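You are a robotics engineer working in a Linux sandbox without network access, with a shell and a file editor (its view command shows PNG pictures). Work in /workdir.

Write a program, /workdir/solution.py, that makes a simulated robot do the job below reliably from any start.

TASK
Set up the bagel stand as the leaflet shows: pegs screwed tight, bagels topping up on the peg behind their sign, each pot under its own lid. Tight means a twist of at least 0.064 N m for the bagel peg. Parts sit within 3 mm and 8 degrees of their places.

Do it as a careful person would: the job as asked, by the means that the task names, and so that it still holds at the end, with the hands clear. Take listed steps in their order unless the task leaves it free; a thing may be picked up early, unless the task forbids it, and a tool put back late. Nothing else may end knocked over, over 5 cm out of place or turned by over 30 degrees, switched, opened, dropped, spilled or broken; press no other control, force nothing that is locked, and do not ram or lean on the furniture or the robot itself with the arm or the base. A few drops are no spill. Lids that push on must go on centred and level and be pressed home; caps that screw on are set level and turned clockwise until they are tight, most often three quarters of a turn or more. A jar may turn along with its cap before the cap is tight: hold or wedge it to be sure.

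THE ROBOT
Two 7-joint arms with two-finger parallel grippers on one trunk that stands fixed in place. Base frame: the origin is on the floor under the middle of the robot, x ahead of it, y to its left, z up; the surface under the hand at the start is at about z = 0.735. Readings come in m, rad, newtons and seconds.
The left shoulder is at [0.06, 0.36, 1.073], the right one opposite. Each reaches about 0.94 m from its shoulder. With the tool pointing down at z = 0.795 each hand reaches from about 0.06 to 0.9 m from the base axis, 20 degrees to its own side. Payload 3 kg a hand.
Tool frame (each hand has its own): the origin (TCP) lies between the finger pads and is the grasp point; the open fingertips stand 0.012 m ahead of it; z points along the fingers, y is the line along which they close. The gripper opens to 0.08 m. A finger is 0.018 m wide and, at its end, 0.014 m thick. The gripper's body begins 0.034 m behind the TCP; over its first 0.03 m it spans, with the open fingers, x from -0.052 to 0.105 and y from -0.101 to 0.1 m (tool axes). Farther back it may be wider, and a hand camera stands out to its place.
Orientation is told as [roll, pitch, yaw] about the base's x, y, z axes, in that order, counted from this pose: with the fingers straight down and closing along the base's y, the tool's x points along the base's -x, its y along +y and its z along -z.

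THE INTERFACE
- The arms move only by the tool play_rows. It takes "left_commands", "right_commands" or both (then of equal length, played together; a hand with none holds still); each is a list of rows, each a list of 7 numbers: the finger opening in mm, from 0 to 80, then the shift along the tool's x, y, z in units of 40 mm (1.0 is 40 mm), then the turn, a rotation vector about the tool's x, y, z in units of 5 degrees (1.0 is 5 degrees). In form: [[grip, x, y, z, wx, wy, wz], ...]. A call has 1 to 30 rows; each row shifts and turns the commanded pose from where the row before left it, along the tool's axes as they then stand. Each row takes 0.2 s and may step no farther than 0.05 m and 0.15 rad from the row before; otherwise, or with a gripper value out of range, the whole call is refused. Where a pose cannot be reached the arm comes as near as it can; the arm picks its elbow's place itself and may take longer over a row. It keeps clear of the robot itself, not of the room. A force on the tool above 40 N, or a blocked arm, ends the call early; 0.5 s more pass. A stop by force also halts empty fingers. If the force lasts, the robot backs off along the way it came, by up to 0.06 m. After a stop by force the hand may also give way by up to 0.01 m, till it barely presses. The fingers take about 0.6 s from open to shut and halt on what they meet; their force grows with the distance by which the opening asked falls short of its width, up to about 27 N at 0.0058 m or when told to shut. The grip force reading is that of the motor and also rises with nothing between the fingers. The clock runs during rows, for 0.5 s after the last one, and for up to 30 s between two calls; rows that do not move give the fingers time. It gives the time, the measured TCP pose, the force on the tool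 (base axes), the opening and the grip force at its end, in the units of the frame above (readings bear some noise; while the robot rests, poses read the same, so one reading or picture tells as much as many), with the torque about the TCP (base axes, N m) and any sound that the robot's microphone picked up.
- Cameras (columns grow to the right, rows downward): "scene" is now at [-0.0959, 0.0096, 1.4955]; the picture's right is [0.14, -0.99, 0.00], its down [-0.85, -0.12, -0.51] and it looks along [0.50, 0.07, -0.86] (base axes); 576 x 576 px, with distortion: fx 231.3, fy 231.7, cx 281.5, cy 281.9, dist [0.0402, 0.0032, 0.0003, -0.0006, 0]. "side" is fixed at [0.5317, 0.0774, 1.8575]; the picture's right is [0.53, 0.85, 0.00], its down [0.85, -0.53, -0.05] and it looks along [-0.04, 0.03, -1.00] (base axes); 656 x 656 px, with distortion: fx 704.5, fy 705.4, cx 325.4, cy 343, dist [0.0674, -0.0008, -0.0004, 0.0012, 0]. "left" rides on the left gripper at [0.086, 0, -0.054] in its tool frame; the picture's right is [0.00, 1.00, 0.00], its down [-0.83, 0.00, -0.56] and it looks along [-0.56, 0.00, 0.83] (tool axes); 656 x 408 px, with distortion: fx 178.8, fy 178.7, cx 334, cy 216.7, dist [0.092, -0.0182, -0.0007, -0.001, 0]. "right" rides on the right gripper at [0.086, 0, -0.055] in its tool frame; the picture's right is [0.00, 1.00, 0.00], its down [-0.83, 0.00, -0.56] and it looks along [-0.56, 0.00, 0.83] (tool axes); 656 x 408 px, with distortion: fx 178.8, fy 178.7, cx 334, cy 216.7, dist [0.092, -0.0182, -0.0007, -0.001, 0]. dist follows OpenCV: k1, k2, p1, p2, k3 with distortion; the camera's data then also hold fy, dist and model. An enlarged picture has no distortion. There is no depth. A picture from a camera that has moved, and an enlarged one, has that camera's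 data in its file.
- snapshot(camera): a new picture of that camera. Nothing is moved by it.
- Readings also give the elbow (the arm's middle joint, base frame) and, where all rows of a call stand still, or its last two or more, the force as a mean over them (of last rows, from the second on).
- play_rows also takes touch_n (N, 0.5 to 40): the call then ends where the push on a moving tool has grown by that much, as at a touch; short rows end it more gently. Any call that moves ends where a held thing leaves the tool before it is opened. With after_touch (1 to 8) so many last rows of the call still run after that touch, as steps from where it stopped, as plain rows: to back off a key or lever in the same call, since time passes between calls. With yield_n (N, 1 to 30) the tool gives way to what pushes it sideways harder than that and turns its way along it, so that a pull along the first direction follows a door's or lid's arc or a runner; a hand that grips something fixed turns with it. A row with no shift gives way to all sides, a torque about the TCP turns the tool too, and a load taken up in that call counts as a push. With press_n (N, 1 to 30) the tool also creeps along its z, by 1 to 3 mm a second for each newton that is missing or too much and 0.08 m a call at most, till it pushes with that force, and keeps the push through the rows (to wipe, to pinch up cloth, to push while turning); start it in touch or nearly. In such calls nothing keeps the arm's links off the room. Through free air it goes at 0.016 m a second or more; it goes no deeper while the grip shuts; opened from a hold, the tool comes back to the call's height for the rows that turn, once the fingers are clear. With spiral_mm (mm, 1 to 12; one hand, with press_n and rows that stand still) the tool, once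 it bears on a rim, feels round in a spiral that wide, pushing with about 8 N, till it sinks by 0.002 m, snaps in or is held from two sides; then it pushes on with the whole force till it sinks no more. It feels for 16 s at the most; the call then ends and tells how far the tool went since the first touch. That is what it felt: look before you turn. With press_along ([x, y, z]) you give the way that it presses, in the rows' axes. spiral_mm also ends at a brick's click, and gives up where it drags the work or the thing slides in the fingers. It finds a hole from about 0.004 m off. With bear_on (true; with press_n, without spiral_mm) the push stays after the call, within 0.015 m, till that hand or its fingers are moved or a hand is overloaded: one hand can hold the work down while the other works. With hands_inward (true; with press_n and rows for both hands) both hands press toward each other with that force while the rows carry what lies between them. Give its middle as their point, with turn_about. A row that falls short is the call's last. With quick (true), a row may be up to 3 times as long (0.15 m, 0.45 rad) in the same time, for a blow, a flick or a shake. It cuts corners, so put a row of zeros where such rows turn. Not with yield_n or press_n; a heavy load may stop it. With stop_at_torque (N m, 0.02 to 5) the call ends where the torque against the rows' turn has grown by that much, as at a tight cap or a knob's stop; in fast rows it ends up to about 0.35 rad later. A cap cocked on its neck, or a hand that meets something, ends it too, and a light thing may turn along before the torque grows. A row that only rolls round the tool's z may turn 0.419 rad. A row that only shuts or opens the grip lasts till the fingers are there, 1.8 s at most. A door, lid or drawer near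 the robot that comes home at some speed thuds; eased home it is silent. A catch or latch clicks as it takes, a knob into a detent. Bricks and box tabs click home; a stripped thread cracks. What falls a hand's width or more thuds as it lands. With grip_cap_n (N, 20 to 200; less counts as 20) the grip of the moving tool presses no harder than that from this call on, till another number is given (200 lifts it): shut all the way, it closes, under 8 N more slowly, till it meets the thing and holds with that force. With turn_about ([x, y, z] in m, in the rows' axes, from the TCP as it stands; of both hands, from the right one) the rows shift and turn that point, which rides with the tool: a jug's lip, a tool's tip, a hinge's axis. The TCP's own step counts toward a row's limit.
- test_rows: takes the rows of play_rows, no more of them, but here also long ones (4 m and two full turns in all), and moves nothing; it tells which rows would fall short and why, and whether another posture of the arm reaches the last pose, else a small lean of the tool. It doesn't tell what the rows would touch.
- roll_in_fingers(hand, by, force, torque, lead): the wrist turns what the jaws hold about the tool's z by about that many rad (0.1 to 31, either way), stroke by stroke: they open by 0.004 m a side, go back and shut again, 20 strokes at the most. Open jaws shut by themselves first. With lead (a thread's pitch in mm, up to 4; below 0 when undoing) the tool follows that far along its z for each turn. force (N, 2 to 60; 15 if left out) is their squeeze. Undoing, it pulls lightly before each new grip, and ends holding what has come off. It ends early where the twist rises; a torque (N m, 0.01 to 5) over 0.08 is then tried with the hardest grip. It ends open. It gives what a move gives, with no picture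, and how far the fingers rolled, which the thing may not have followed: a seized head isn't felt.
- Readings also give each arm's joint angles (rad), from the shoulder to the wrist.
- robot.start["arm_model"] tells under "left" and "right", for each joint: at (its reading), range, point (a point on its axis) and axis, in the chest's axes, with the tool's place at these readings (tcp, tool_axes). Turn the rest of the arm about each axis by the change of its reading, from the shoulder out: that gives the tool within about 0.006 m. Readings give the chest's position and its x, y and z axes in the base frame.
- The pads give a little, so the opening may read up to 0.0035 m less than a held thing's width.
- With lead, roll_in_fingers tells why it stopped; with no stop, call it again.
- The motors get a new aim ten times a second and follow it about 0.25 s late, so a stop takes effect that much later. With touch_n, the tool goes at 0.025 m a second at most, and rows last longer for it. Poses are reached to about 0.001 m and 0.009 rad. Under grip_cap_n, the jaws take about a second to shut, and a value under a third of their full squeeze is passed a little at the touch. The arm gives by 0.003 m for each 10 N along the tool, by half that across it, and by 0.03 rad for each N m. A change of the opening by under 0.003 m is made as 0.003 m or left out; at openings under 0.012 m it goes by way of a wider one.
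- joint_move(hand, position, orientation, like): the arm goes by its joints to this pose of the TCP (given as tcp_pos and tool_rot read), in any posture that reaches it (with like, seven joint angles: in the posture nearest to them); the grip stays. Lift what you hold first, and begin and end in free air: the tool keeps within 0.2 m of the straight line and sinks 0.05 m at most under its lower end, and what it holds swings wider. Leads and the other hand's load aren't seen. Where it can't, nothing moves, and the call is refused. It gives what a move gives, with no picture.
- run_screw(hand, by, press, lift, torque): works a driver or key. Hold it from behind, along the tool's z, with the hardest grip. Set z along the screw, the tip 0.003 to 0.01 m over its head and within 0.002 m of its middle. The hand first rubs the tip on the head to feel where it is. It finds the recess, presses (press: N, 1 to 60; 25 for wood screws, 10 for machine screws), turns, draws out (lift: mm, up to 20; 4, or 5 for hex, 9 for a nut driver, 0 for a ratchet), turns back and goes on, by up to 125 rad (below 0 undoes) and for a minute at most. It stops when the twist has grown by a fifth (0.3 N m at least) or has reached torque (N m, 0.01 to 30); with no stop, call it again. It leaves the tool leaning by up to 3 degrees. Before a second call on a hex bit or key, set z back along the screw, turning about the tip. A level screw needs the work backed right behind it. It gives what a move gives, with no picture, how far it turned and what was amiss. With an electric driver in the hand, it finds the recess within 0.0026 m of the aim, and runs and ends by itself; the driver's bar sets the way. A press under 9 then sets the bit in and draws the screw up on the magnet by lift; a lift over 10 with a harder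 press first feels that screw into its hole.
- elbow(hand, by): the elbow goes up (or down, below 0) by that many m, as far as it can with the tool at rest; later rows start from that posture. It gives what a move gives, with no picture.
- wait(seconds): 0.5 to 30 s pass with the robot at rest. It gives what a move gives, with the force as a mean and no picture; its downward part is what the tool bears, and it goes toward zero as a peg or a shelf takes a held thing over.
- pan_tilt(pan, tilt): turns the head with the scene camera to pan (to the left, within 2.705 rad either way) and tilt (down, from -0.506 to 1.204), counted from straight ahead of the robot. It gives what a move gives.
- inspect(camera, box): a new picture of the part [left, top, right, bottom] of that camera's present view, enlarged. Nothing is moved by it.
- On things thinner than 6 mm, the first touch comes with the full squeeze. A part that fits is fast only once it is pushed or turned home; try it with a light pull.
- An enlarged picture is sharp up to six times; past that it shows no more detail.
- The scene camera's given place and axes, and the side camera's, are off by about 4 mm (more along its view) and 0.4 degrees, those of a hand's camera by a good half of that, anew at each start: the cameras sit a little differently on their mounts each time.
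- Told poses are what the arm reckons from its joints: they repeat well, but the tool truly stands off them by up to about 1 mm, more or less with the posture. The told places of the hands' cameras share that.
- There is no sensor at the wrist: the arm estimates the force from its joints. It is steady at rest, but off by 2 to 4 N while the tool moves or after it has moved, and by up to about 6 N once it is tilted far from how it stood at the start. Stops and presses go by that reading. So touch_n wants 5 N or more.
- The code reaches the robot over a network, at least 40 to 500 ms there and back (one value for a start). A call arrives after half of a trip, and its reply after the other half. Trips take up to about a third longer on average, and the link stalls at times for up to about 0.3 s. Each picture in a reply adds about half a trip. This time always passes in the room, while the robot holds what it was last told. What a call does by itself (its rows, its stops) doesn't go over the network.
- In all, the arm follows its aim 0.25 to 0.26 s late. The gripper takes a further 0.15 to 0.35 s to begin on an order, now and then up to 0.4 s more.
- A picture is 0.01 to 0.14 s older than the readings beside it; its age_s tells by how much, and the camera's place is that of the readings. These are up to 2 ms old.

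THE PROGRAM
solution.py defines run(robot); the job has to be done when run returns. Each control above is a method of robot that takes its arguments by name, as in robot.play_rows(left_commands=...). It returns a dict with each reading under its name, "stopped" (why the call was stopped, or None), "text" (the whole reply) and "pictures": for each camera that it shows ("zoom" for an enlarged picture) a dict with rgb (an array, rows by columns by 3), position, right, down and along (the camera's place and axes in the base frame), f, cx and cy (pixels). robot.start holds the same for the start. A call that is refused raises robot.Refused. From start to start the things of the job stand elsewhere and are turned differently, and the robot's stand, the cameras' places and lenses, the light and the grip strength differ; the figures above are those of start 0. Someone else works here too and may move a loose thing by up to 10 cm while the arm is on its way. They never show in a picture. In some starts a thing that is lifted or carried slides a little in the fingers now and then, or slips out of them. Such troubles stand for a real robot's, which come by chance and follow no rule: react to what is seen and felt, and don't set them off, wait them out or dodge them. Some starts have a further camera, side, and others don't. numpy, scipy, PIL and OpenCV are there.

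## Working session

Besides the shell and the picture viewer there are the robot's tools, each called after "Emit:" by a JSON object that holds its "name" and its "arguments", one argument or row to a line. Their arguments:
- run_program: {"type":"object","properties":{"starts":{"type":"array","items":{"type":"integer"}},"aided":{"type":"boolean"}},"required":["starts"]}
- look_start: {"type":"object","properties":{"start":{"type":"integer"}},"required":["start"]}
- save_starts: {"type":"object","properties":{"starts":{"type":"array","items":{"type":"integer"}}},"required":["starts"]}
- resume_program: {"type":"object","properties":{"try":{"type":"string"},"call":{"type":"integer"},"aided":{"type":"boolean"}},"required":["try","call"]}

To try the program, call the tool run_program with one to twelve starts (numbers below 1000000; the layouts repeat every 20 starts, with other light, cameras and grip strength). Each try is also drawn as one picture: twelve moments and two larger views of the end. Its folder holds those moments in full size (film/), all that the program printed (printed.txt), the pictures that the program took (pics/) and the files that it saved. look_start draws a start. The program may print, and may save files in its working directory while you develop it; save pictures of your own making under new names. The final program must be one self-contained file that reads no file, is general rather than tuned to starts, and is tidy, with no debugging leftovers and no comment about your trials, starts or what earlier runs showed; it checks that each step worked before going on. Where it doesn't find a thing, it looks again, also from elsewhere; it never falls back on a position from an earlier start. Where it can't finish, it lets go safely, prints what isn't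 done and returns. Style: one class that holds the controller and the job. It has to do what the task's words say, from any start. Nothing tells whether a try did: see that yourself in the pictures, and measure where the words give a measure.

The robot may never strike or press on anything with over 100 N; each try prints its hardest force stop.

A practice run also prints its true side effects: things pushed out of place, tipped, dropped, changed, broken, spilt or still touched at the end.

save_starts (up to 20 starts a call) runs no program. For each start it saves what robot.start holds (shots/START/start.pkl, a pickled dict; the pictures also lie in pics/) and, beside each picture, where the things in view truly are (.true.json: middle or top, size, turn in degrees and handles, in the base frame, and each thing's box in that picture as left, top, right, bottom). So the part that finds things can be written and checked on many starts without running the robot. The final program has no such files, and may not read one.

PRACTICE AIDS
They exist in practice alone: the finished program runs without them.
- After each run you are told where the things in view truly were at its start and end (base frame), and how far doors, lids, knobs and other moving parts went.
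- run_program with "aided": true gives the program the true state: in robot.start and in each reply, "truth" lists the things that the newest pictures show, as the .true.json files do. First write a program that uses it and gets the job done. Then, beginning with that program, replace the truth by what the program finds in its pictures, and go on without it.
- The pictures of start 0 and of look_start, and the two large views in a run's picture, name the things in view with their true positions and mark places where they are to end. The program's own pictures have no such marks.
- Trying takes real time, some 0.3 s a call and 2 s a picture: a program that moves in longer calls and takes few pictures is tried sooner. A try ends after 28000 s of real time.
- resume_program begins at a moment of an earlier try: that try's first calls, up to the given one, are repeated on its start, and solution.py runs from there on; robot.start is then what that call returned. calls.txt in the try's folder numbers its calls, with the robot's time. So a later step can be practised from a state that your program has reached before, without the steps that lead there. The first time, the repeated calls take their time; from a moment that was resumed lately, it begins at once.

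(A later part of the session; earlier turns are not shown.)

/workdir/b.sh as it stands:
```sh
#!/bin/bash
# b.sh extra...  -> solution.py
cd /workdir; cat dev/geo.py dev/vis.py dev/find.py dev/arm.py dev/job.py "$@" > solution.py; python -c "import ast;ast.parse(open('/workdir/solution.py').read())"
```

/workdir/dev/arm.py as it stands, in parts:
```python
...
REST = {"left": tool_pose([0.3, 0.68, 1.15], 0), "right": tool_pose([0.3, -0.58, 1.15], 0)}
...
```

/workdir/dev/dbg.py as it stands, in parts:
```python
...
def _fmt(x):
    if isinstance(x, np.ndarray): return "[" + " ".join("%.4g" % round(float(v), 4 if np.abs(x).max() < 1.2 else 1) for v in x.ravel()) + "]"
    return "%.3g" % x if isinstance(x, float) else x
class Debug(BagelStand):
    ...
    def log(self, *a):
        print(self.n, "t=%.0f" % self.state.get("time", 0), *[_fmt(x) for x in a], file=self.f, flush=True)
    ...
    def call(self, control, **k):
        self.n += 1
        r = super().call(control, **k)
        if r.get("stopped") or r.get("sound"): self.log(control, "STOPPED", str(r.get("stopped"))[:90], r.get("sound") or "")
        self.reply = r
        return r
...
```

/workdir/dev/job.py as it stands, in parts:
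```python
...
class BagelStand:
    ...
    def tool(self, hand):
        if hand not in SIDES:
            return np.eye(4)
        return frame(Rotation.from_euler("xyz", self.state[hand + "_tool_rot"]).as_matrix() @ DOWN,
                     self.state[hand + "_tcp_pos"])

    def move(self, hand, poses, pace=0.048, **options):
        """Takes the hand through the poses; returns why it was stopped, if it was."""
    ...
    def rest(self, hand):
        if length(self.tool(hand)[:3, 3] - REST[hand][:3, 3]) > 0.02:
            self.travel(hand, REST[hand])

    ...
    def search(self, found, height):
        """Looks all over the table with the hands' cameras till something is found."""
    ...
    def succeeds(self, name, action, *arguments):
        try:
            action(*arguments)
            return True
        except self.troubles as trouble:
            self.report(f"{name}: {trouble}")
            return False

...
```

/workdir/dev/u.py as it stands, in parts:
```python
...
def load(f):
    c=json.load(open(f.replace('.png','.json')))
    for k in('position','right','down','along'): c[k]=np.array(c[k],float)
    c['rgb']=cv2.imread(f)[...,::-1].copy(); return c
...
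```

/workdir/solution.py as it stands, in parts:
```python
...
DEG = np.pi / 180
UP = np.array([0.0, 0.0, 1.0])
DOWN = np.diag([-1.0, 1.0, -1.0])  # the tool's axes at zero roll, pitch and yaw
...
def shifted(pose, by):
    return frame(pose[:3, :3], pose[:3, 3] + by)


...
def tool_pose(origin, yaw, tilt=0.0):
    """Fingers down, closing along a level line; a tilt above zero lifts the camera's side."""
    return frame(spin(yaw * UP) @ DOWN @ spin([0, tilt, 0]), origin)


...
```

```bash
cd /workdir && cat dev/vis.py dev/find.py
```

```text
STUDS = np.array([[-100, 55, 25], [0, 55, 25], [100, 55, 25]]) * MM
SLOTS = np.array([[-100, -5, 25], [0, -5, 25], [100, -5, 25]]) * MM
WELLS = np.array([[-50, -60, 25], [50, -60, 25]]) * MM


def make_rims():
    """Points on the rims of the board's slots and wells, and the way that each rim runs (anticlockwise)."""
    corners = np.array([[1, -1, 0], [1, 1, 0], [-1, 1, 0], [-1, -1, 0], [1, -1, 0]]) * [25.75, 5.75, 0] * MM
    slot = np.vstack([np.linspace(a, b, 24 if i % 2 else 12)[2:-2] for i, (a, b) in enumerate(zip(corners, corners[1:]))])
    slot_runs = np.vstack([[unit(b - a)] * (20 if i % 2 else 8) for i, (a, b) in enumerate(zip(corners, corners[1:]))])
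    angle = np.arange(48) * np.pi / 24
    well = np.stack([np.cos(angle), np.sin(angle), 0 * angle], -1)
    return (np.vstack([c + slot for c in SLOTS] + [c + 24.8 * MM * well for c in WELLS]),
            np.vstack([slot_runs] * 3 + [np.cross(UP, well)] * 2))


RIMS, RIM_RUNS = make_rims()


def convex(corners):
    return Record(corners=corners, planes=np.unique(ConvexHull(corners).equations.round(6), axis=0))


def hand_pieces(opening):
    """The hand as convex pieces in the tool's frame: six of the fingers, then five of the body."""
    def piece(*layers):
        return convex(np.array([(x, y, -h) for h, xs, ys in layers for x in xs for y in ys]) * MM)

    pieces = []
    for side in (-1, 1):
        def span(inner, outer):
            return side * (opening / MM / 2 + inner), side * (opening / MM / 2 + outer)
        pieces += [piece((-12, (-7, 7), span(0, 14.5)), (-9, (-9, 9), span(0, 14.5)), (6.5, (-9, 9), span(0, 14.5))),
                   piece((6.5, (-9, 9), span(7, 15)), (24, (-10.5, 10.5), span(16, 27))),
                   piece((23, (-10.5, 10.5), span(10, 27)), (35, (-10.5, 10.5), span(10, 27)))]
    return pieces + [
        piece((34, (-14, 14), (-96, 96)), (48, (-20, 20), (-102, 102)), (100, (-24, 24), (-102, 102))),
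        piece((44, (-53, -27), (-21, 21)), (85, (-53, -27), (-21, 21))),
        piece((52, (97,), (-15, 15)), (62, (75,), (-15, 15)), (72, (111,), (-15, 15)), (86, (92,), (-15, 15))),
        piece((70, (82,), (-8, 8)), (81, (87,), (-8, 8)), (90, (28,), (-8, 8)), (101, (32,), (-8, 8))),
        piece((95, (-33, 33), (-33, 33)), (108, (-48, 48), (-90, 90)), (145, (-48, 48), (-90, 90)),
              (290, (-50, 50), (-50, 50)))]


def distance_to_pieces(pieces, points):
    """A lower bound of the distance from points to the nearest of some convex pieces."""
    return np.min([(points @ p.planes[:, :3].T + p.planes[:, 3]).max(-1) for p in pieces], axis=0)


# ---------------------------------------------------------------- pictures

def project(view, points):
    local = apply(inverse(view.pose), points)
    return view.centre + view.focal * local[..., :2] / np.maximum(local[..., 2:], 0.005)


def on_level(view, pixels, height):
    rays = np.concatenate([(pixels - view.centre) / view.focal, np.ones_like(pixels[..., :1])], -1) @ view.pose[:3, :3].T
    return view.pose[:3, 3] + rays * (height - view.pose[2, 3]) / np.minimum(rays[..., 2:], -1e-3)


def in_picture(view, pixels, margin=0):
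    return ((pixels >= margin) & (pixels <= np.array(view.image.shape[1::-1]) - 1 - margin)).all(-1)


def sample(image, pixels):
    grid = np.asarray(pixels, np.float32).reshape(-1, pixels.shape[-2], 2)
    values = cv2.remap(image, grid, None, cv2.INTER_LINEAR, borderMode=cv2.BORDER_CONSTANT)
    return values.reshape(pixels.shape[:-1] + image.shape[2:])


def hidden(view, points, thing, others):
    """Which points the thing itself, other things or the fingers hide from the camera."""
    steps = np.r_[2:100:2, 100:260:4][:, None] * MM
    steps = steps[steps[:, 0] < length(view.pose[:3, 3] - points).max(initial=0)]
    sights = (view.pose[:3, 3] - points)[:, None]
    rays = points[:, None] + np.minimum(steps, length(sights)[..., None]) * unit(sights)
    blocked = (distance_to(thing, rays) < -0.6 * MM).any(1)
    for other in others:
        if other is not thing:
            blocked |= (distance_to(other, rays) < (-0.6 if other.kind == "board" else 1.2) * MM).any(1)
    if view.fingers:
        blocked |= (distance_to_pieces(view.fingers, apply(inverse(view.tool), rays)) < 1.2 * MM).any(1)
    return blocked


def visible_edges(view, thing, others):
    """Points on a thing's outline and creases (own frame), their directions, and which are dark on their left."""
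    shape = thing.shape
    eye = apply(inverse(thing.pose), view.pose[:3, 3])
    facing = (((eye - shape.faces) * shape.normals).sum(1) > 0)[shape.pairs]
    chosen = (facing[:, 0] != facing[:, 1]) | (facing.all(1) & shape.sharp)
    if thing.kind == "bagel":
        chosen &= length(shape.edges[:, :2]) > 20 * MM
    points, runs = shape.edges[chosen], (shape.runs * np.where(facing[:, :1], 1, -1))[chosen]
    rim = np.full(len(points), thing.kind == "bagel")
    if thing.kind == "board":
        points, runs, rim = np.vstack([points, RIMS]), np.vstack([runs, RIM_RUNS]), np.r_[rim, [True] * len(RIMS)]
    placed = apply(thing.pose, points)
    seen = in_picture(view, project(view, placed), 4)
    seen[seen] = ~hidden(view, placed[seen], thing, others)
    return points[seen], runs[seen], rim[seen]


def without_seeds(view, image):
    size = int(view.focal * 1.5 * MM / (view.pose[2, 3] - TABLE)) * 2 + 3
    return cv2.morphologyEx(image, cv2.MORPH_CLOSE, cv2.getStructuringElement(cv2.MORPH_ELLIPSE, (size, size)))


def edge_image(view, thing):
    """The picture in which a thing's edges show best: for a bagel, how much more red than blue there is."""
    if thing.kind != "bagel":
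        return view.image
    return np.dstack([without_seeds(view, view.image[..., 0] - view.image[..., 2])] * 3)


def edge_offsets(view, image, points, runs, rim, reach):
    """How far off each point the picture's edge lies (m, across the sight), and how that varies with the point."""
    eye = view.pose[:3, 3]
    pixels = project(view, points)
    along = unit(project(view, points + 0.1 * MM * runs) - pixels)
    across = np.stack([-along[:, 1], along[:, 0]], -1)
    slope = np.stack([((project(view, points + 0.1 * MM * axis) - pixels) * across).sum(1) for axis in np.eye(3)], -1)
    scale = np.maximum(length(slope) / (0.1 * MM), 1.0)
    width = np.maximum(reach * scale, 2.0)
    count = int(min(np.ceil(1.5 * width.max()), 60)) + 1
    steps = np.arange(-count, count + 1.0)
    line = pixels[:, None] + steps[:, None] * across[:, None]
    profile = sum(sample(image, line + k * along[:, None]) for k in (-1.5, 0, 1.5)) / 3
    change = profile[:, 2:] - profile[:, :-2]
    strength = np.where(rim[:, None], np.maximum(change.sum(-1), 0) / 3 ** 0.5, length(change))
    strength *= in_picture(view, line[:, 1:-1], 3)
    before, here, after = strength[:, :-2], strength[:, 1:-1], strength[:, 2:]
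    merit = np.sqrt(here) * ((here > before) & (here >= after)) * np.exp(-0.5 * (steps[2:-2] / width[:, None]) ** 2)
    best = (np.arange(len(points)), merit.argmax(1))
    bend = np.minimum(before[best] - 2 * here[best] + after[best], -1e-6)
    offset = steps[2:-2][best[1]] + np.clip((before[best] - after[best]) / (2 * bend), -0.5, 0.5)
    trust = np.clip(here[best] / 0.12 - 0.2, 0, 1) * (merit[best] > 0)
    return offset / scale, unit(slope), trust, scale


def fit_edges(views, thing, others, shift, turn, reach=4 * MM, near=None, mount=None, pivot=None):
    """Moves a thing till its edges lie on those in the pictures; returns the share of them that do.

    shift and turn are the doubts about its pose along and about the base's axes. Edges close to the point
    near count most. With mount, the doubts about the camera's place on the hand, that is corrected too.
    The thing turns about its middle, or about the pivot.
    """
    pivot = thing.shape.height / 2 * UP if pivot is None else apply(inverse(thing.pose), pivot)
    doubts = np.r_[shift, turn, mount if mount is not None else []] + 1e-7
    moved, share = np.zeros(len(doubts)), 0.0
    images = [edge_image(view, thing) for view in views]
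    for stage, span in enumerate(np.r_[np.geomspace(reach, 0.5 * MM, 7), 0.5 * MM]):
        middle = apply(thing.pose, pivot)
        if stage % 3 == 0:
            edges = [visible_edges(view, thing, others) for view in views]
        slopes, offsets, weights, grains = [], [], [], []
        for view, image, (points, runs, rim) in zip(views, images, edges):
            if not len(points):
                continue
            points, runs = apply(thing.pose, points), runs @ thing.pose[:3, :3].T
            offset, normal, trust, scale = edge_offsets(view, image, points, runs, rim, span)
            slope = [normal, np.cross(points - middle, normal)]
            if mount is not None:
                slope += [-normal @ view.tool[:3, :3], -np.cross(points - view.pose[:3, 3], normal) @ view.tool[:3, :3]]
            grain = 0.15 * MM + 0.5 / scale
            closeness = 1.0 if near is None else 1 / (1 + (length(points - near) / 0.06) ** 2)
            slopes.append(np.hstack(slope))
            offsets.append(offset)
            weights.append(trust * closeness / (4 * grain ** 2))
            grains.append(grain)
        if sum(map(len, offsets)) < 12:
            return 0.0
        slopes, offsets, weights, grains = map(np.concatenate, (slopes, offsets, weights, grains))
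        step = np.zeros(len(doubts))
        for _ in range(6):
            robust = weights / (1 + ((offsets - slopes @ step) / (grains + span / 3)) ** 2) ** 2
            step = np.linalg.solve(slopes.T * robust @ slopes + np.diag(doubts ** -2),
                                   slopes.T * robust @ offsets - moved / doubts ** 2)
        moved += step
        thing.pose = frame(spin(step[3:6]), middle + step[:3]) @ shifted(thing.pose, -middle)
        if mount is not None:
            for view in views:
                local = inverse(view.tool) @ view.pose
                view.pose = view.tool @ frame(spin(step[9:]) @ local[:3, :3], local[:3, 3] + step[6:9])
        share = np.mean((np.abs(offsets - slopes @ step) < 1.5 * grains) & (weights > 0))
    return share


# ---------------------------------------------------------------- finding things by their colours

# Against the table's colour: log red / green, log blue / green, log brightness; then the spread of each.
COLOURS = {
    "table": [(0, 0, -0.1, 0.035, 0.04, 0.35)],
    "blue": [(-0.1, 0.42, -0.3, 0.1, 0.1, 0.4), (-0.38, 0.58, -0.65, 0.08, 0.07, 0.3)],
    "green": [(-0.17, -0.26, -0.35, 0.06, 0.11, 0.35), (-0.34, -0.39, -0.65, 0.06, 0.07, 0.25)],
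    "blue spread": [(0.35, -0.16, -0.45, 0.06, 0.08, 0.2)],
    "green spread": [(-0.02, -0.43, -0.3, 0.04, 0.07, 0.2)],
    "sesame": [(0.15, -0.02, 0.1, 0.035, 0.04, 0.3)],
    "poppy": [(0.07, 0.1, -1.05, 0.05, 0.07, 0.28), (0.26, 0.1, -1.4, 0.08, 0.07, 0.22)],
    "onion": [(0.68, -0.5, -0.45, 0.08, 0.16, 0.28), (0.66, -0.72, -0.95, 0.07, 0.22, 0.22)],
    "dough": [(0.38, -0.28, -0.15, 0.07, 0.08, 0.3), (0.55, -0.36, -0.3, 0.1, 0.06, 0.25)],
    "beech": [(0.3, -0.16, -0.05, 0.045, 0.055, 0.25)],
    "board": [(0.42, -0.04, -0.6, 0.06, 0.05, 0.2)],
    "tray": [(0.13, 0.12, 0.25, 0.035, 0.04, 0.2), (0.42, -0.3, -0.15, 0.1, 0.07, 0.25)],
    "leaflet": [(0.13, 0.06, 0.1, 0.035, 0.04, 0.2)],
}
FIXTURES = ("leaflet", "board", "tray")


def tones(image):
    return np.dstack([image[..., 0] - image[..., 1], image[..., 2] - image[..., 1], image.mean(-1)])


def likeness(view, colour):
    """For each pixel, from 0 to 1, how far it has this colour."""
    if colour not in view.maps:
        models = np.array(COLOURS[colour], np.float32)
        apart = np.min([(((view.tones - model[:3]) / model[3:]) ** 2).sum(-1) for model in models], axis=0)
        view.maps[colour] = 1 / (1 + (apart / 7) ** 3)
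    return view.maps[colour]


def cover(view, clouds):
    """The pixels that the convex hulls of these clouds of points take up."""
    mask = np.zeros(view.image.shape[:2], np.uint8)
    for cloud in clouds:
        ahead = cloud[apply(inverse(view.pose), cloud)[:, 2] > 0.01]
        if len(ahead) > 2:
            cv2.fillConvexPoly(mask, cv2.convexHull(np.round(project(view, ahead)).astype(np.int32)), 1)
    return mask > 0


def evidence_for(view, thing, others):
    """For each pixel and each paint of the thing, from -1 to 1, how far it speaks for the thing."""
    body = likeness(view, thing.colour)
    if thing.kind == "bagel":
        body = without_seeds(view, body)
    spread = likeness(view, thing.colour + " spread") if thing.kind == "pot" else body
    evidence = 2 * np.dstack([body, np.maximum(spread, body / 2), np.maximum(spread, body)]) - 1
    if thing.kind in FIXTURES:
        evidence = np.maximum(evidence, -0.2 - 0.8 * likeness(view, "table")[..., None])
        evidence[~cover(view, [view.table])] *= 0.4
    clouds = [apply(other.pose, chunk) for other in others if other.kind not in ("board", "tray")
              for chunk in other.shape.chunks]
    clouds += [apply(view.tool, piece.corners) for piece in view.fingers]
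    evidence[cover(view, clouds)] = -0.1
    return evidence


def agreement(view, shape, evidence, turn, origins):
    """The evidence summed over a shape's outline at each of these origins, and the size of that outline."""
    points = origins[:, None] + shape.faces[shape.spots] @ turn.T
    weights = np.maximum((unit(view.pose[:3, 3] - points) * (shape.normals[shape.spots] @ turn.T)).sum(-1), 0)
    values = sample(evidence, project(view, points))[:, np.arange(len(shape.spots)), shape.paints[shape.spots]]
    return (weights * values).sum(1), weights.sum(1)


def best_match(view, thing, evidence, turns, spots, step):
    """The thing's likeliest pose, resting in one of these ways on one of these spots, and its match up to 1."""
    shape, best = thing.shape, Record(total=0.0)
    size = view.focal * np.ptp(shape.hull, axis=0).max() / np.median(length(spots - view.pose[:3, 3]))
    nearby = cv2.blur((evidence[..., 0] > 0).astype(np.float32), (int(size / 2) + 1,) * 2)
    promise = sample(nearby, project(view, spots + shape.height / 3 * UP)[:, None])[:, 0]
    spots = spots[np.argsort(-promise)[:min((promise > 0.1).sum(), 600)]]

    def consider(turn, origins):
        totals, sizes = agreement(view, shape, evidence, turn, origins)
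        if totals.max() > best.total:
            i = totals.argmax()
            best.total, best.match, best.pose = totals[i], totals[i] / sizes[i], frame(turn, origins[i])

    for turn in turns if len(spots) else ():
        hull = shape.hull @ turn.T
        consider(turn, spots - np.r_[(hull.min(0) + hull.max(0))[:2] / 2, min(hull[:, 2].min(), 0)])
    if best.total == 0:
        return None, 0.0
    around = np.array([(x, y, 0) for x in range(-2, 3) for y in range(-2, 3)])
    for scale in (1 / 2, 1 / 4, 1 / 8):
        pose = best.pose
        for yaw in np.arange(-2, 3) * 10 * DEG * scale if len(turns) > 1 else [0]:
            consider(spin(yaw * UP) @ pose[:3, :3], pose[:3, 3] + around * step * scale)
    return best.pose, best.match


def match_of(view, thing, others):
    """How well the colours show the thing where it is thought to be (up to 1), and the share of it in sight."""
    evidence = evidence_for(view, thing, others)
    in_sight = np.ones_like(evidence) * (evidence != np.float32(-0.1))
    (total, size), (seen, _) = (np.ravel(agreement(view, thing.shape, values, thing.pose[:3, :3], thing.pose[None, :3, 3]))
                                for values in (evidence * in_sight, in_sight))
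    return total / max(seen, 1e-6), seen / size


def commonest_tone(views, points):
    """The tone that most of these points have."""
    found = []
    for view in views:
        pixels = project(view, points)
        found.append(sample(tones(view.image), pixels[None])[0][in_picture(view, pixels, 2)])
    found = np.vstack(found)
    found = found[::len(found) // 800 + 1]
    alike = length((found[:, None] - found) * [1, 1, 0.15]) < 0.04
    return np.median(found[alike[alike.sum(1).argmax()]], axis=0)


def topping_of(view, bagel, others):
    """A bagel's flavour by its flakes or seeds; "plain" for its underside, None where too little of it shows."""
    around, across = np.meshgrid(np.arange(0, 360, 3) * DEG, np.arange(-45, 46, 7.5) * DEG)
    radius = 20 + 10 * np.sin(across)
    points = apply(bagel.pose, np.dstack([radius * np.cos(around), radius * np.sin(around), 10 + 10 * np.cos(across)]) * MM)
    pixels = project(view, points)
    seen = in_picture(view, pixels, 2) & ~hidden(view, points.reshape(-1, 3), bagel, others).reshape(around.shape)
    seen &= np.roll(seen, 3, 1)
    if seen.mean() < 0.3:
        return None
    found = sample(view.tones, pixels)
    red, blue, light = (found - np.roll(found, 3, 1))[seen].T
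    if np.percentile(np.abs(light), 75) < 0.065:
        return "plain"
    if np.mean(found[seen][:, 0] > 0.55) > 0.1:
        return "onion"
    if np.mean((blue - red) * light) > 0.62 * np.var(light):
        return "sesame"
    return "poppy"
```

```bash
cd /workdir && cp dev/job.py dev/job_v4.py && cp dev/arm.py dev/arm_v4.py && cp solution.py dev/solution_023.py && cat > dev/x10.py <<'E'
def run(robot):
    j = Debug(robot)
    def show(tag, h):
        print(tag, "t%.0f" % j.state["time"], _fmt(np.round(np.array(j.state[h + "_joint angles"]), 2) * 1.0), _fmt(np.round(np.array(j.state[h + "_elbow"]), 2)), _fmt(np.round(j.tool(h)[:3, 3], 4)))
    h = "right"
    j.move(h, [shifted(j.tool(h), 0.15 * UP)]); j.move("left", [shifted(j.tool("left"), 0.12 * UP)])
    j.rest("left"); j.rest(h); show("rest", h)
    A = tool_pose([0.7, -0.1, 0.98], 1.2, 38 * DEG); B = tool_pose([0.6, 0.15, 0.98], -1.2, 38 * DEG)
    for k in range(2):
        j.succeeds("a", j.travel, h, A); show("A", h)
        j.succeeds("b", j.travel, h, B); show("B", h)
        j.succeeds("r", j.rest, h); show("rest", h)
    j.succeeds("a", j.travel, h, A); show("A", h)
    r = j.call("elbow", hand=h, by=0.3); show("elbow", h); print(r["text"][:200])
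    r = j.call("elbow", hand=h, by=0.3); show("elbow", h); print(r["text"][:200])
    j.succeeds("b", j.travel, h, B); show("B", h)
    r = j.call("elbow", hand=h, by=0.3); show("elbow", h)
    rot = lambda T: Rotation.from_matrix(T[:3, :3] @ DOWN).as_euler("xyz").tolist()
    r = j.call("joint_move", hand=h, position=REST[h][:3, 3].tolist(), orientation=rot(REST[h]), like=[-0.7, -0.7, 0, 2.4, 0, 1.4, -0.7]); show("jm rest", h); print(r["text"][:300])
    T = shifted(A, 0.1 * UP)
    r = j.call("joint_move", hand=h, position=T[:3, 3].tolist(), orientation=rot(T), like=[0.3, 0.3, 0, 1.6, 0, 1.0, -0.7]); show("jm A", h)
    j.succeeds("a", j.travel, h, A); show("A", h)
    for k in range(3):
        j.succeeds("b", j.travel, h, B); show("B", h)
        j.succeeds("a", j.travel, h, A); show("A", h)
E
./b.sh dev/dbg.py dev/x10.py
```

```text
(no output)
```

Emit:
{"name": "run_program", "arguments": {
  "starts": [0]
}}

```text
start 0: the program crashed; ended at 48 s after 17 calls; force stops 0; side effects: none; picture: runs/024_start0/film.png
truly, at the start (base frame, m): bagel board middle [0.48, 0.133, 0.751], turned -168.0 degrees; sesame bagel middle [0.46, 0.448, 0.752], turned -89.0 degrees; sesame bagel middle [0.371, 0.535, 0.752], turned -19.0 degrees; sesame bagel middle [0.561, 0.359, 0.752], turned -133.0 degrees; sesame sign middle [0.603, -0.109, 0.752], turned -103.0 degrees; poppy bagel middle [0.547, 0.538, 0.752], turned -64.0 degrees; poppy bagel middle [0.372, 0.447, 0.752], turned 6.0 degrees; poppy bagel middle [0.462, 0.36, 0.752], turned 76.0 degrees; poppy sign middle [0.563, -0.176, 0.752], turned -112.0 degrees; onion bagel middle [0.374, 0.359, 0.752], turned -39.0 degrees; onion bagel middle [0.459, 0.536, 0.752], turned 31.0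 degrees; onion bagel middle [0.548, 0.45, 0.752], turned 101.0 degrees; onion sign middle [0.61, -0.036, 0.752], turned -84.0 degrees; blue spread pot middle [0.464, -0.144, 0.752], turned -98.0 degrees; blue pot lid middle [0.349, -0.096, 0.748], turned -95.0 degrees; green spread pot middle [0.45, -0.051, 0.752], turned -71.0 degrees
truly, at the end (base frame, m): bagel board middle [0.48, 0.133, 0.751], turned -168.0 degrees; sesame bagel middle [0.46, 0.448, 0.752], turned -89.0 degrees; sesame bagel middle [0.371, 0.535, 0.752], turned -19.0 degrees; sesame bagel middle [0.561, 0.359, 0.752], turned -133.0 degrees; sesame sign middle [0.603, -0.109, 0.752], turned -103.0 degrees; poppy bagel middle [0.547, 0.538, 0.752], turned -64.0 degrees; poppy bagel middle [0.372, 0.447, 0.752], turned 6.0 degrees; poppy bagel middle [0.462, 0.36, 0.752], turned 76.0 degrees; poppy sign middle [0.563, -0.176, 0.752], turned -112.0 degrees; onion bagel middle [0.374, 0.359, 0.752], turned -39.0 degrees; onion bagel middle [0.459, 0.536, 0.752], turned 31.0 degrees; onion bagel middle [0.548, 0.45, 0.752], turned 101.0 degrees; onion sign middle [0.61, -0.036, 0.752], turned -84.0 degrees; blue spread pot middle [0.464, -0.144, 0.752], turned -98.0 degrees; blue pot lid middle [0.349, -0.096, 0.748], turned -95.0 degrees; green spread pot middle [0.45, -0.051, 0.752], turned -71.0 degrees
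0.5 1.1 -0 0.6 -0.4 1.9 -0.7] [0.33 -0.2 1.15] [0.7016 -0.1019 0.9786]
B t16 [0.5 1.2 -0.1 0.4 -0.4 2 -0.8] [0.34 -0.2 1.12] [0.7006 -0.0982 0.978]
rest t22 [-0.4 -0.8 -0.3 2.5 -0.2 1.4 -0.5] [-0.1 -0.3 1.4] [0.2978 -0.5781 1.151]
A t27 [0.5 1.1 0.1 0.7 -0.5 1.9 -0.7] [0.34 -0.21 1.16] [0.6997 -0.1 0.9776]
B t28 [0.5 1.2 0 0.4 -0.5 2 -0.7] [0.34 -0.2 1.12] [0.6979 -0.0957 0.9774]
rest t34 [-0.3 -0.8 -0.3 2.5 -0.2 1.4 -0.5] [-0.1 -0.3 1.4] [0.3007 -0.5801 1.151]
A t39 [0.5 1.1 0.1 0.7 -0.5 1.9 -0.7] [0.34 -0.21 1.16] [0.7009 -0.1013 0.9809]
elbow t40 [0.5 1.1 0.1 0.7 -0.5 1.9 -0.7] [0.34 -0.21 1.16] [0.7007 -0.1012 0.9809]
time: 40.3
left_tcp_pos: [0.3004, 0.6793, 1.1513]
left_tool_rot: [0.0, 0.0, 0.0]
left_force: [-0.4, -0.2, 0.2]
left_torque: [0.16, 0.03, 0.09]
left_gripper_width: 0.0799
left_gripper_force: 0.0
left_j
elbow t41 [0.5 1.1 0.1 0.7 -0.5 1.9 -0.7] [0.34 -0.21 1.16] [0.7007 -0.1012 0.9809]
time: 41.3
left_tcp_pos: [0.3005, 0.6793, 1.1513]
left_tool_rot: [0.0, 0.0, 0.0]
left_force: [-0.7, -0.1, 0.3]
left_torque: [0.15, 0.01, 0.1]
left_gripper_width: 0.0799
left_gripper_force: 0.1
left_jo
B t42 [0.5 1.2 -0 0.5 -0.4 2 -0.7] [0.34 -0.2 1.12] [0.6994 -0.0971 0.9804]
elbow t43 [0.5 1.1 -0 0.5 -0.4 2 -0.7] [0.34 -0.2 1.13] [0.6991 -0.0971 0.9811]
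jm rest t47 [-0.6 -0.8 -0.1 2.5 -0.1 1.4 -0.6] [-0.1 -0.3 1.4] [0.2995 -0.5798 1.15]
time: 47.3
left_tcp_pos: [0.3007, 0.6794, 1.1512]
left_tool_rot: [0.0, 0.0, 0.0]
left_force: [-0.8, -1.2, 0.0]
left_torque: [0.06, -0.1, 0.0]
left_gripper_width: 0.0799
left_gripper_force: 0.1
left_joint angles: [-0.367, -0.569, -0.461, 2.358, -0.251, 1.312, -0.696]
left_elbow: [-0.0539, 0.3559, 1.3
Traceback (most recent call last):
  File "solution.py", line 1397, in run
    r = j.call("joint_move", hand=h, position=T[:3, 3].tolist(), orientation=rot(T), like=[0.3, 0.3, 0, 1.6, 0, 1.0, -0.7]); show("jm A", h)
  File "solution.py", line 1354, in call
    r = super().call(control, **k)
  File "solution.py", line 626, in call
    reply = getattr(self.robot, control)(**arguments)
Refused: it found no way there; nothing moved
```

```bash
cd /workdir && cat > dev/s3.py <<'E'
import sys,re,glob
import numpy as np
np.set_printoptions(precision=2,suppress=True,linewidth=160)
R=[];T=[];C=[]
for f in sorted(sum([glob.glob('runs/%s*/log.txt'%a) for a in sys.argv[1:]],[])):
    cur='';k=-1
    for l in open(f):
        w=l.split()
        if len(w)<3: continue
        V=[np.array(x.split(),float) for x in re.findall(r'\[(.*?)\]',l)] if w[2] in('load','entry','seated','placed','touched','grip') else []
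        if w[2]=='STEP': cur=w[5]; k=int(w[3]); nc=0
        if w[2]=='plan': hand=w[3]; tilt=-round(float(re.search(r'\] (\S+) (\S+) put',l).group(2))); nc=0
        if w[2]=='cradle': nc+=1
        if w[2]=='grip' and cur=='bagel': C.append(nc); T.append((tilt,V[0][2],touch)) if 0 else None
        if w[2]=='touched': T.append((f[14:17],cur,tilt,V[0][2]))
        if w[2]=='seated': seat=V[0]; st=w[3]
        if w[2]=='placed' and cur=='bagel': R.append((int(f[14:17]),k,tilt,float(w[5]),*V[0],*V[1][:2],*seat,st=='True'))
R=np.array(R)
for name,m in (('L1',R[:,1]<6),('L2',(R[:,1]>5)&(R[:,1]<9)),('L3',R[:,1]>8)):
    r=R[m]; d=np.hypot(r[:,4],r[:,5])
    print(name,len(r),'off pct50/90/max',np.percentile(d,[50,90,100]),'z',np.percentile(r[:,6],[5,50,95]),'seat z',np.percentile(r[:,11],[5,50,95]),'stopped',r[:,12].mean().round(2),'share',np.percentile(r[:,3],[5,50]))
print(R[np.hypot(R[:,4],R[:,5])>2.0])
print('cradle tries',np.bincount(C))
print(len(T),[t[1:] for t in T][:40])
E
python dev/s3.py 023; grep -h REPORT runs/023*/log.txt | cut -d' ' -f4- | cut -c1-70 | sort | uniq -c | sort -rn | head -30
```

```text
L1 35 off pct50/90/max [1.36 2.22 2.83] z [-0.21  1.7   3.5 ] seat z [-0.71 -0.04  0.62] stopped 0.03 share [0.58 0.71]
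L2 32 off pct50/90/max [1.31 2.56 2.92] z [0.22 1.6  3.89] seat z [-0.42  0.11  1.  ] stopped 0.09 share [0.53 0.67]
L3 32 off pct50/90/max [0.86 1.78 2.42] z [-0.37  1.04  2.44] seat z [-0.63  0.38  1.48] stopped 0.19 share [0.44 0.54]
[[120.     8.    38.     0.83  -1.8   -1.     3.8    0.09  -0.22   0.58   1.09  -0.1    0.  ]
 [121.     6.    38.     0.5   -0.5   -2.     2.3    0.1    0.24  -0.2    0.42   0.42   0.  ]
 [122.     5.    38.     0.69   0.7    2.1    2.3   -0.12   0.1   -0.66  -0.19   0.01   0.  ]
 [123.     3.    38.     0.55  -0.1    2.1    0.9   -0.08   0.08  -0.52  -0.02   0.02   0.  ]
 [124.     5.    38.     0.71  -2.8   -0.4    1.4    0.15  -0.04   1.     1.3   -0.2    0.  ]
 [124.     6.    38.     0.65   0.5   -2.8    1.4    0.08  -0.26  -0.97  -0.37   0.29   0.  ]
 [124.     7.    38.     0.69  -2.4   -1.4    0.9    0.07   0.14  -0.72   0.23  -0.45   0.  ]
 [124.    10.     0.     0.47  -1.7   -1.1    1.7    0.62  -0.51  -0.65  -0.21   0.35   0.  ]
 [125.     3.    38.     0.6    1.3    1.8    2.1    0.09   0.16   0.65  -0.03  -0.1    0.  ]
 [126.     5.    38.     0.82  -2.2   -0.5    1.7    0.17  -0.27  -0.05   0.01  -0.09   0.  ]
 [128.     5.    38.     0.86   1.1   -2.5    3.5   -0.24   0.01  -0.93  -0.89  -0.6    0.  ]
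 [128.     7.    38.     0.61  -1.8   -1.9    1.3    0.48   0.08  -0.28  -0.27   0.39   0.  ]
 [128.     8.    38.     0.77  -2.5   -1.5    3.1    0.26   0.03   0.02   0.43  -0.07   0.  ]
 [128.    10.     0.     0.55  -2.2    1.    -0.3    0.38  -0.52   0.95   0.56  -0.48   0.  ]]
cradle tries [ 0  5 47 22 17  7  6  0  2]
15 [('bagel', 38, np.float64(0.863)), ('bagel', 38, np.float64(0.4653)), ('bagel', 38, np.float64(0.7236)), ('bagel', 38, np.float64(0.1814)), ('bagel', 38, np.float64(11.6)), ('bagel', 38, np.float64(11.4)), ('bagel', 38, np.float64(11.8)), ('bagel', 38, np.float64(11.4)), ('bagel', 38, np.float64(-0.0209)), ('bagel', 44, np.float64(0.1092)), ('bagel', 38, np.float64(0.0197)), ('bagel', 38, np.float64(-0.0563)), ('bagel', 38, np.float64(0.5362)), ('bagel', 0, np.float64(-0.3179)), ('bagel', 0, np.float64(-0.1876))]
     10 the bagel stand is set up
      7 sesame bagel: no hand can bring it to its place
      4 sesame bagel: the fingers met something on their way down
      3 survey: it is nowhere to be seen
      2 onion bagel: it slipped out of the fingers
      2 blue pot: no hand can bring it to its place
      1 sesame bagel: the left hand was stopped: stopped in row 1 (left hand):
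      1 sesame bagel: the fingers missed it
      1 poppy sign: no hand can bring it to its place
      1 poppy sign: it slid in the fingers
      1 onion bagel: the left hand was stopped: stopped in row 1 (left hand): 
      1 onion bagel: the fingers missed it
      1 onion bagel: no hand can bring it to its place
      1 not done: sesame bagel, sesame bagel, sesame bagel
      1 not done: sesame bagel, poppy bagel, onion bagel, sesame bagel, poppy 
```

```bash
cd /workdir && python - <<'E'
import pickle,glob,json
for f in sorted(glob.glob('runs/*/looks.pkl')):
    try: d=pickle.load(open(f,'rb'))
    except Exception as e: continue
    if d.get('truth'): last=f; n=len(d['looks']); print(f[5:17],n,end='; ')
d=pickle.load(open(last,'rb')); print(); print(str(d['truth'])[:700])
E
cat dev/t.py | head -60
```

```text
import sys, json, pickle, glob, re, time
sys.path.insert(0,'/workdir/dev')
for _f in ('geo','vis','find'): exec(open(f'/workdir/dev/{_f}.py').read())
np.set_printoptions(precision=3,suppress=True,linewidth=200)
def tablecol(v):
    F=tones(v.image).reshape(-1,3); g=F[(F[:,0]<-0.04)&(F[:,1]<-0.04)&(F[:,1]>-0.3)]
    return np.median(g,0)
def mkview(f,tool=None,opening=None):
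    c=json.load(open(f.replace('.png','.json')))
    rgb=cv2.imread(f)[...,::-1].copy()
    if 'dist' in c:
        K=np.array([[c['f'],0,c['cx']],[0,c['fy'],c['cy']],[0,0,1]]); K2=K.copy(); K2[1,1]=c['f']
        rgb=cv2.undistort(rgb,K,np.array(c['dist'],float),None,K2)
    Rm=Rotation.from_matrix(np.array([c['right'],c['down'],c['along']]).T).as_matrix()
    v=Record(rgb=rgb,image=np.log(cv2.GaussianBlur(rgb.astype(np.float32),(0,0),0.8)+12),pose=frame(Rm,c['position']),focal=c['f'],centre=np.array([c['cx'],c['cy']]),fingers=[],tool=np.eye(4),maps={})
    v.tones=tones(v.image)-tablecol(v)
    if tool is not None: v.tool=tool; v.fingers=hand_pieces(opening)[:7]
    return v
def thing(kind,pose,colour=None): return Record(kind=kind,shape=SHAPES[kind],pose=pose,colour=colour)
def draw(v,things,others=(),scale=1):
    im=cv2.resize(v.rgb,None,fx=scale,fy=scale,interpolation=cv2.INTER_CUBIC)
    for t in things:
        p,r,rim=visible_edges(v,t,others)
        for u in project(v,apply(t.pose,p)):
            cv2.circle(im,tuple(np.round(((u+0.5)*scale-0.5)*8).astype(int)),5,(255,0,255),-1,cv2.LINE_AA,3)
    return im
def save(f,im): cv2.imwrite(f,np.ascontiguousarray(im[...,::-1]))
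NOM=frame(Rotation.from_matrix(np.array([[0,1,0],[-0.8263,0,-0.5633],[-0.5633,0,0.8263]]).T).as_matrix(),[0.0857,0,-0.0546])
def handview(f,opening):
    v=mkview(f); v.tool=v.pose@inverse(NOM); v.fingers=hand_pieces(opening)[:7]; return v
def truth_things(tr):
    out=[]
    for t in tr:
        n=t['name']; k='board' if 'board' in n else 'bagel' if n.endswith('bagel') else 'sign' if 'sign' in n else 'lid' if 'lid' in n else 'pot' if 'pot' in n else None
        if k is None: continue
        th=thing(k,upright(t['centre'][:2]+[t['foot_top_z'][0]],t['yaw']*DEG+(np.pi/2 if k=='board' else 0)),n.split()[0]); th.name=n; out.append(th)
    return out
def tile(ims,cols):
    H=max(i.shape[0] for i in ims); W=max(i.shape[1] for i in ims); rows=(len(ims)+cols-1)//cols
    M=np.zeros((rows*H,cols*W,3),np.uint8)
    for k,im in enumerate(ims): M[k//cols*H:k//cols*H+im.shape[0],k%cols*W:k%cols*W+im.shape[1]]=im
    return M
def load_run(run):
    D=pickle.load(open(run+'/looks.pkl','rb')); files=sorted(glob.glob(run+'/pics/*_zoom.png'),key=lambda f:int(f.split('/')[-1].split('_')[0]))
    D['files']=dict(zip(sorted(D['looks'])[::-1],files[::-1])); return D
def mkthings(L):
    out=[]
    for k,c,fl,pl,p in L:
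        t=thing(k,p,c); t.flavour=fl; t.placed=pl
        if p is not None: out.append(t)
    return out
def run_view(D,n,final_mount=False):
    L=D['looks'][n]; v=mkview(D['files'][n]); v.pose=L['pose']; v.tool=L['tool']; v.name=L['name']
    if final_mount: v.pose=v.tool@D['mounts'][v.name]
    v.fingers=hand_pieces(L['width'])[:7] if L['width'] is not None else []
    v.tones=tones(v.image)-D['tones'][v.name]; v.table=D['table'][:len(D['table'])//2]+UP; return v
def after(D,n):
    ns=[k for k in sorted(D['looks']) if k>n]
    return mkthings(D['looks'][ns[0]]['things'] if ns else D['things'])
  File "<stdin>", line 6, in <module>
NameError: name 'last' is not defined. Did you mean: 'list'?
```

```bash
cd /workdir && grep -H BEYOND runs/022*/log.txt runs/023*/log.txt | sed -E 's/runs\/0(..)_start([0-9]+).*BEYOND (left|right).*\(row [0-9]+: ([^(;]*).*/\2 \3 \4/' | sort | uniq -c; grep -H -E "BEYOND|REPORT" runs/023_start130/log.txt | cut -c22-230 | head -24; grep -H "hand was stopped" runs/023*/log.txt | cut -c6-260; python -c "
import json;print(str(json.load(open('/workdir/shots/0/pics/000_scene.true.json')))[:500])"
```

```text
      2 107 right joint 1 at its end 
      1 123 left joint 6 at its end 
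     29 124 right joint 1 at its end 
      2 124 right joint 1, 2 at its end 
      1 126 left joint 6 at its end 
     14 126 left the arm is stretched
      4 128 right joint 1 at its end 
      1 128 right joint 1, 2 at its end 
      1 128 right joint 1, 7 at its end 
      1 128 right joint 2, 7 at its end 
      4 130 left the arm is stretched
      1 130 right the arm is stretched
.txt:152 t=504 BEYOND left [0.7534 0.0756 0.7878] left hand would fall short: row 2, 3, 4, 5, 6, 7, 8 (row 2: the arm is stretched; short by 0.016 m and 0.122 rad; another posture of the arm reaches t
.txt:154 t=504 BEYOND left [0.7535 0.0758 0.7875] left hand would fall short: row 2, 3, 4, 5, 6, 7, 8 (row 2: the arm is stretched; short by 0.02 m and 0.157 rad; another posture of the arm reaches th
.txt:156 t=504 BEYOND left [0.7529 0.0757 0.7878] left hand would fall short: row 2, 3, 4, 5, 6, 7, 8, 9 (row 2: the arm is stretched; short by 0.014 m and 0.122 rad; another posture of the arm reache
.txt:158 t=504 BEYOND left [0.753 0.0759 0.7875] left hand would fall short: row 2, 3, 4, 5, 6, 7, 8, 9 (row 2: the arm is stretched; short by 0.015 m and 0.122 rad; another posture of the arm reache
.txt:190 t=555 BEYOND right [0.7529 0.0718 0.7875] right hand would fall short: row 6 (row 6: the arm is stretched; short by 0.038 m and 0.314 rad; another posture of the arm reaches the last pose)
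.txt:190 t=555 REPORT sesame bagel: no hand can bring it to its place
.txt:191 t=557 REPORT sesame bagel: no hand can bring it to its place
.txt:192 t=559 REPORT sesame bagel: no hand can bring it to its place
.txt:193 t=560 REPORT sesame bagel: no hand can bring it to its place
.txt:215 t=607 REPORT sesame bagel: no hand can bring it to its place
.txt:216 t=609 REPORT sesame bagel: no hand can bring it to its place
.txt:217 t=611 REPORT sesame bagel: no hand can bring it to its place
.txt:345 t=766 REPORT onion bagel: it slipped out of the fingers
.txt:653 t=1158 REPORT not done: sesame bagel, sesame bagel, sesame bagel
023_start125/log.txt:341 t=692 REPORT sesame bagel: the left hand was stopped: stopped in row 1 (left hand): the held thing left the tool; the commanded pose is now the measured one
023_start125/log.txt:435 t=785 REPORT onion bagel: the left hand was stopped: stopped in row 1 (left hand): the held thing left the tool; the commanded pose is now the measured one
{'time_s': 0.0, 'things': [{'name': 'bagel board', 'centre': [0.48, 0.133, 0.751], 'size': [0.3, 0.2, 0.033], 'yaw': -168.0, 'tilt': 0, 'foot_top_z': [0.735, 0.768], 'box': [248, 220, 302, 284]}, {'name': 'sesame bagel', 'centre': [0.46, 0.448, 0.752], 'size': [0.06, 0.06, 0.02], 'yaw': -89.0, 'tilt': 0, 'foot_top_z': [0.742, 0.762], 'box': [190, 238, 205, 251]}, {'name': 'sesame bagel', 'centre': [0.371, 0.535, 0.752], 'size': [0.06, 0.06, 0.02], 'yaw': -19.0, 'tilt': 0, 'foot_top_z': [0.742, 0
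```

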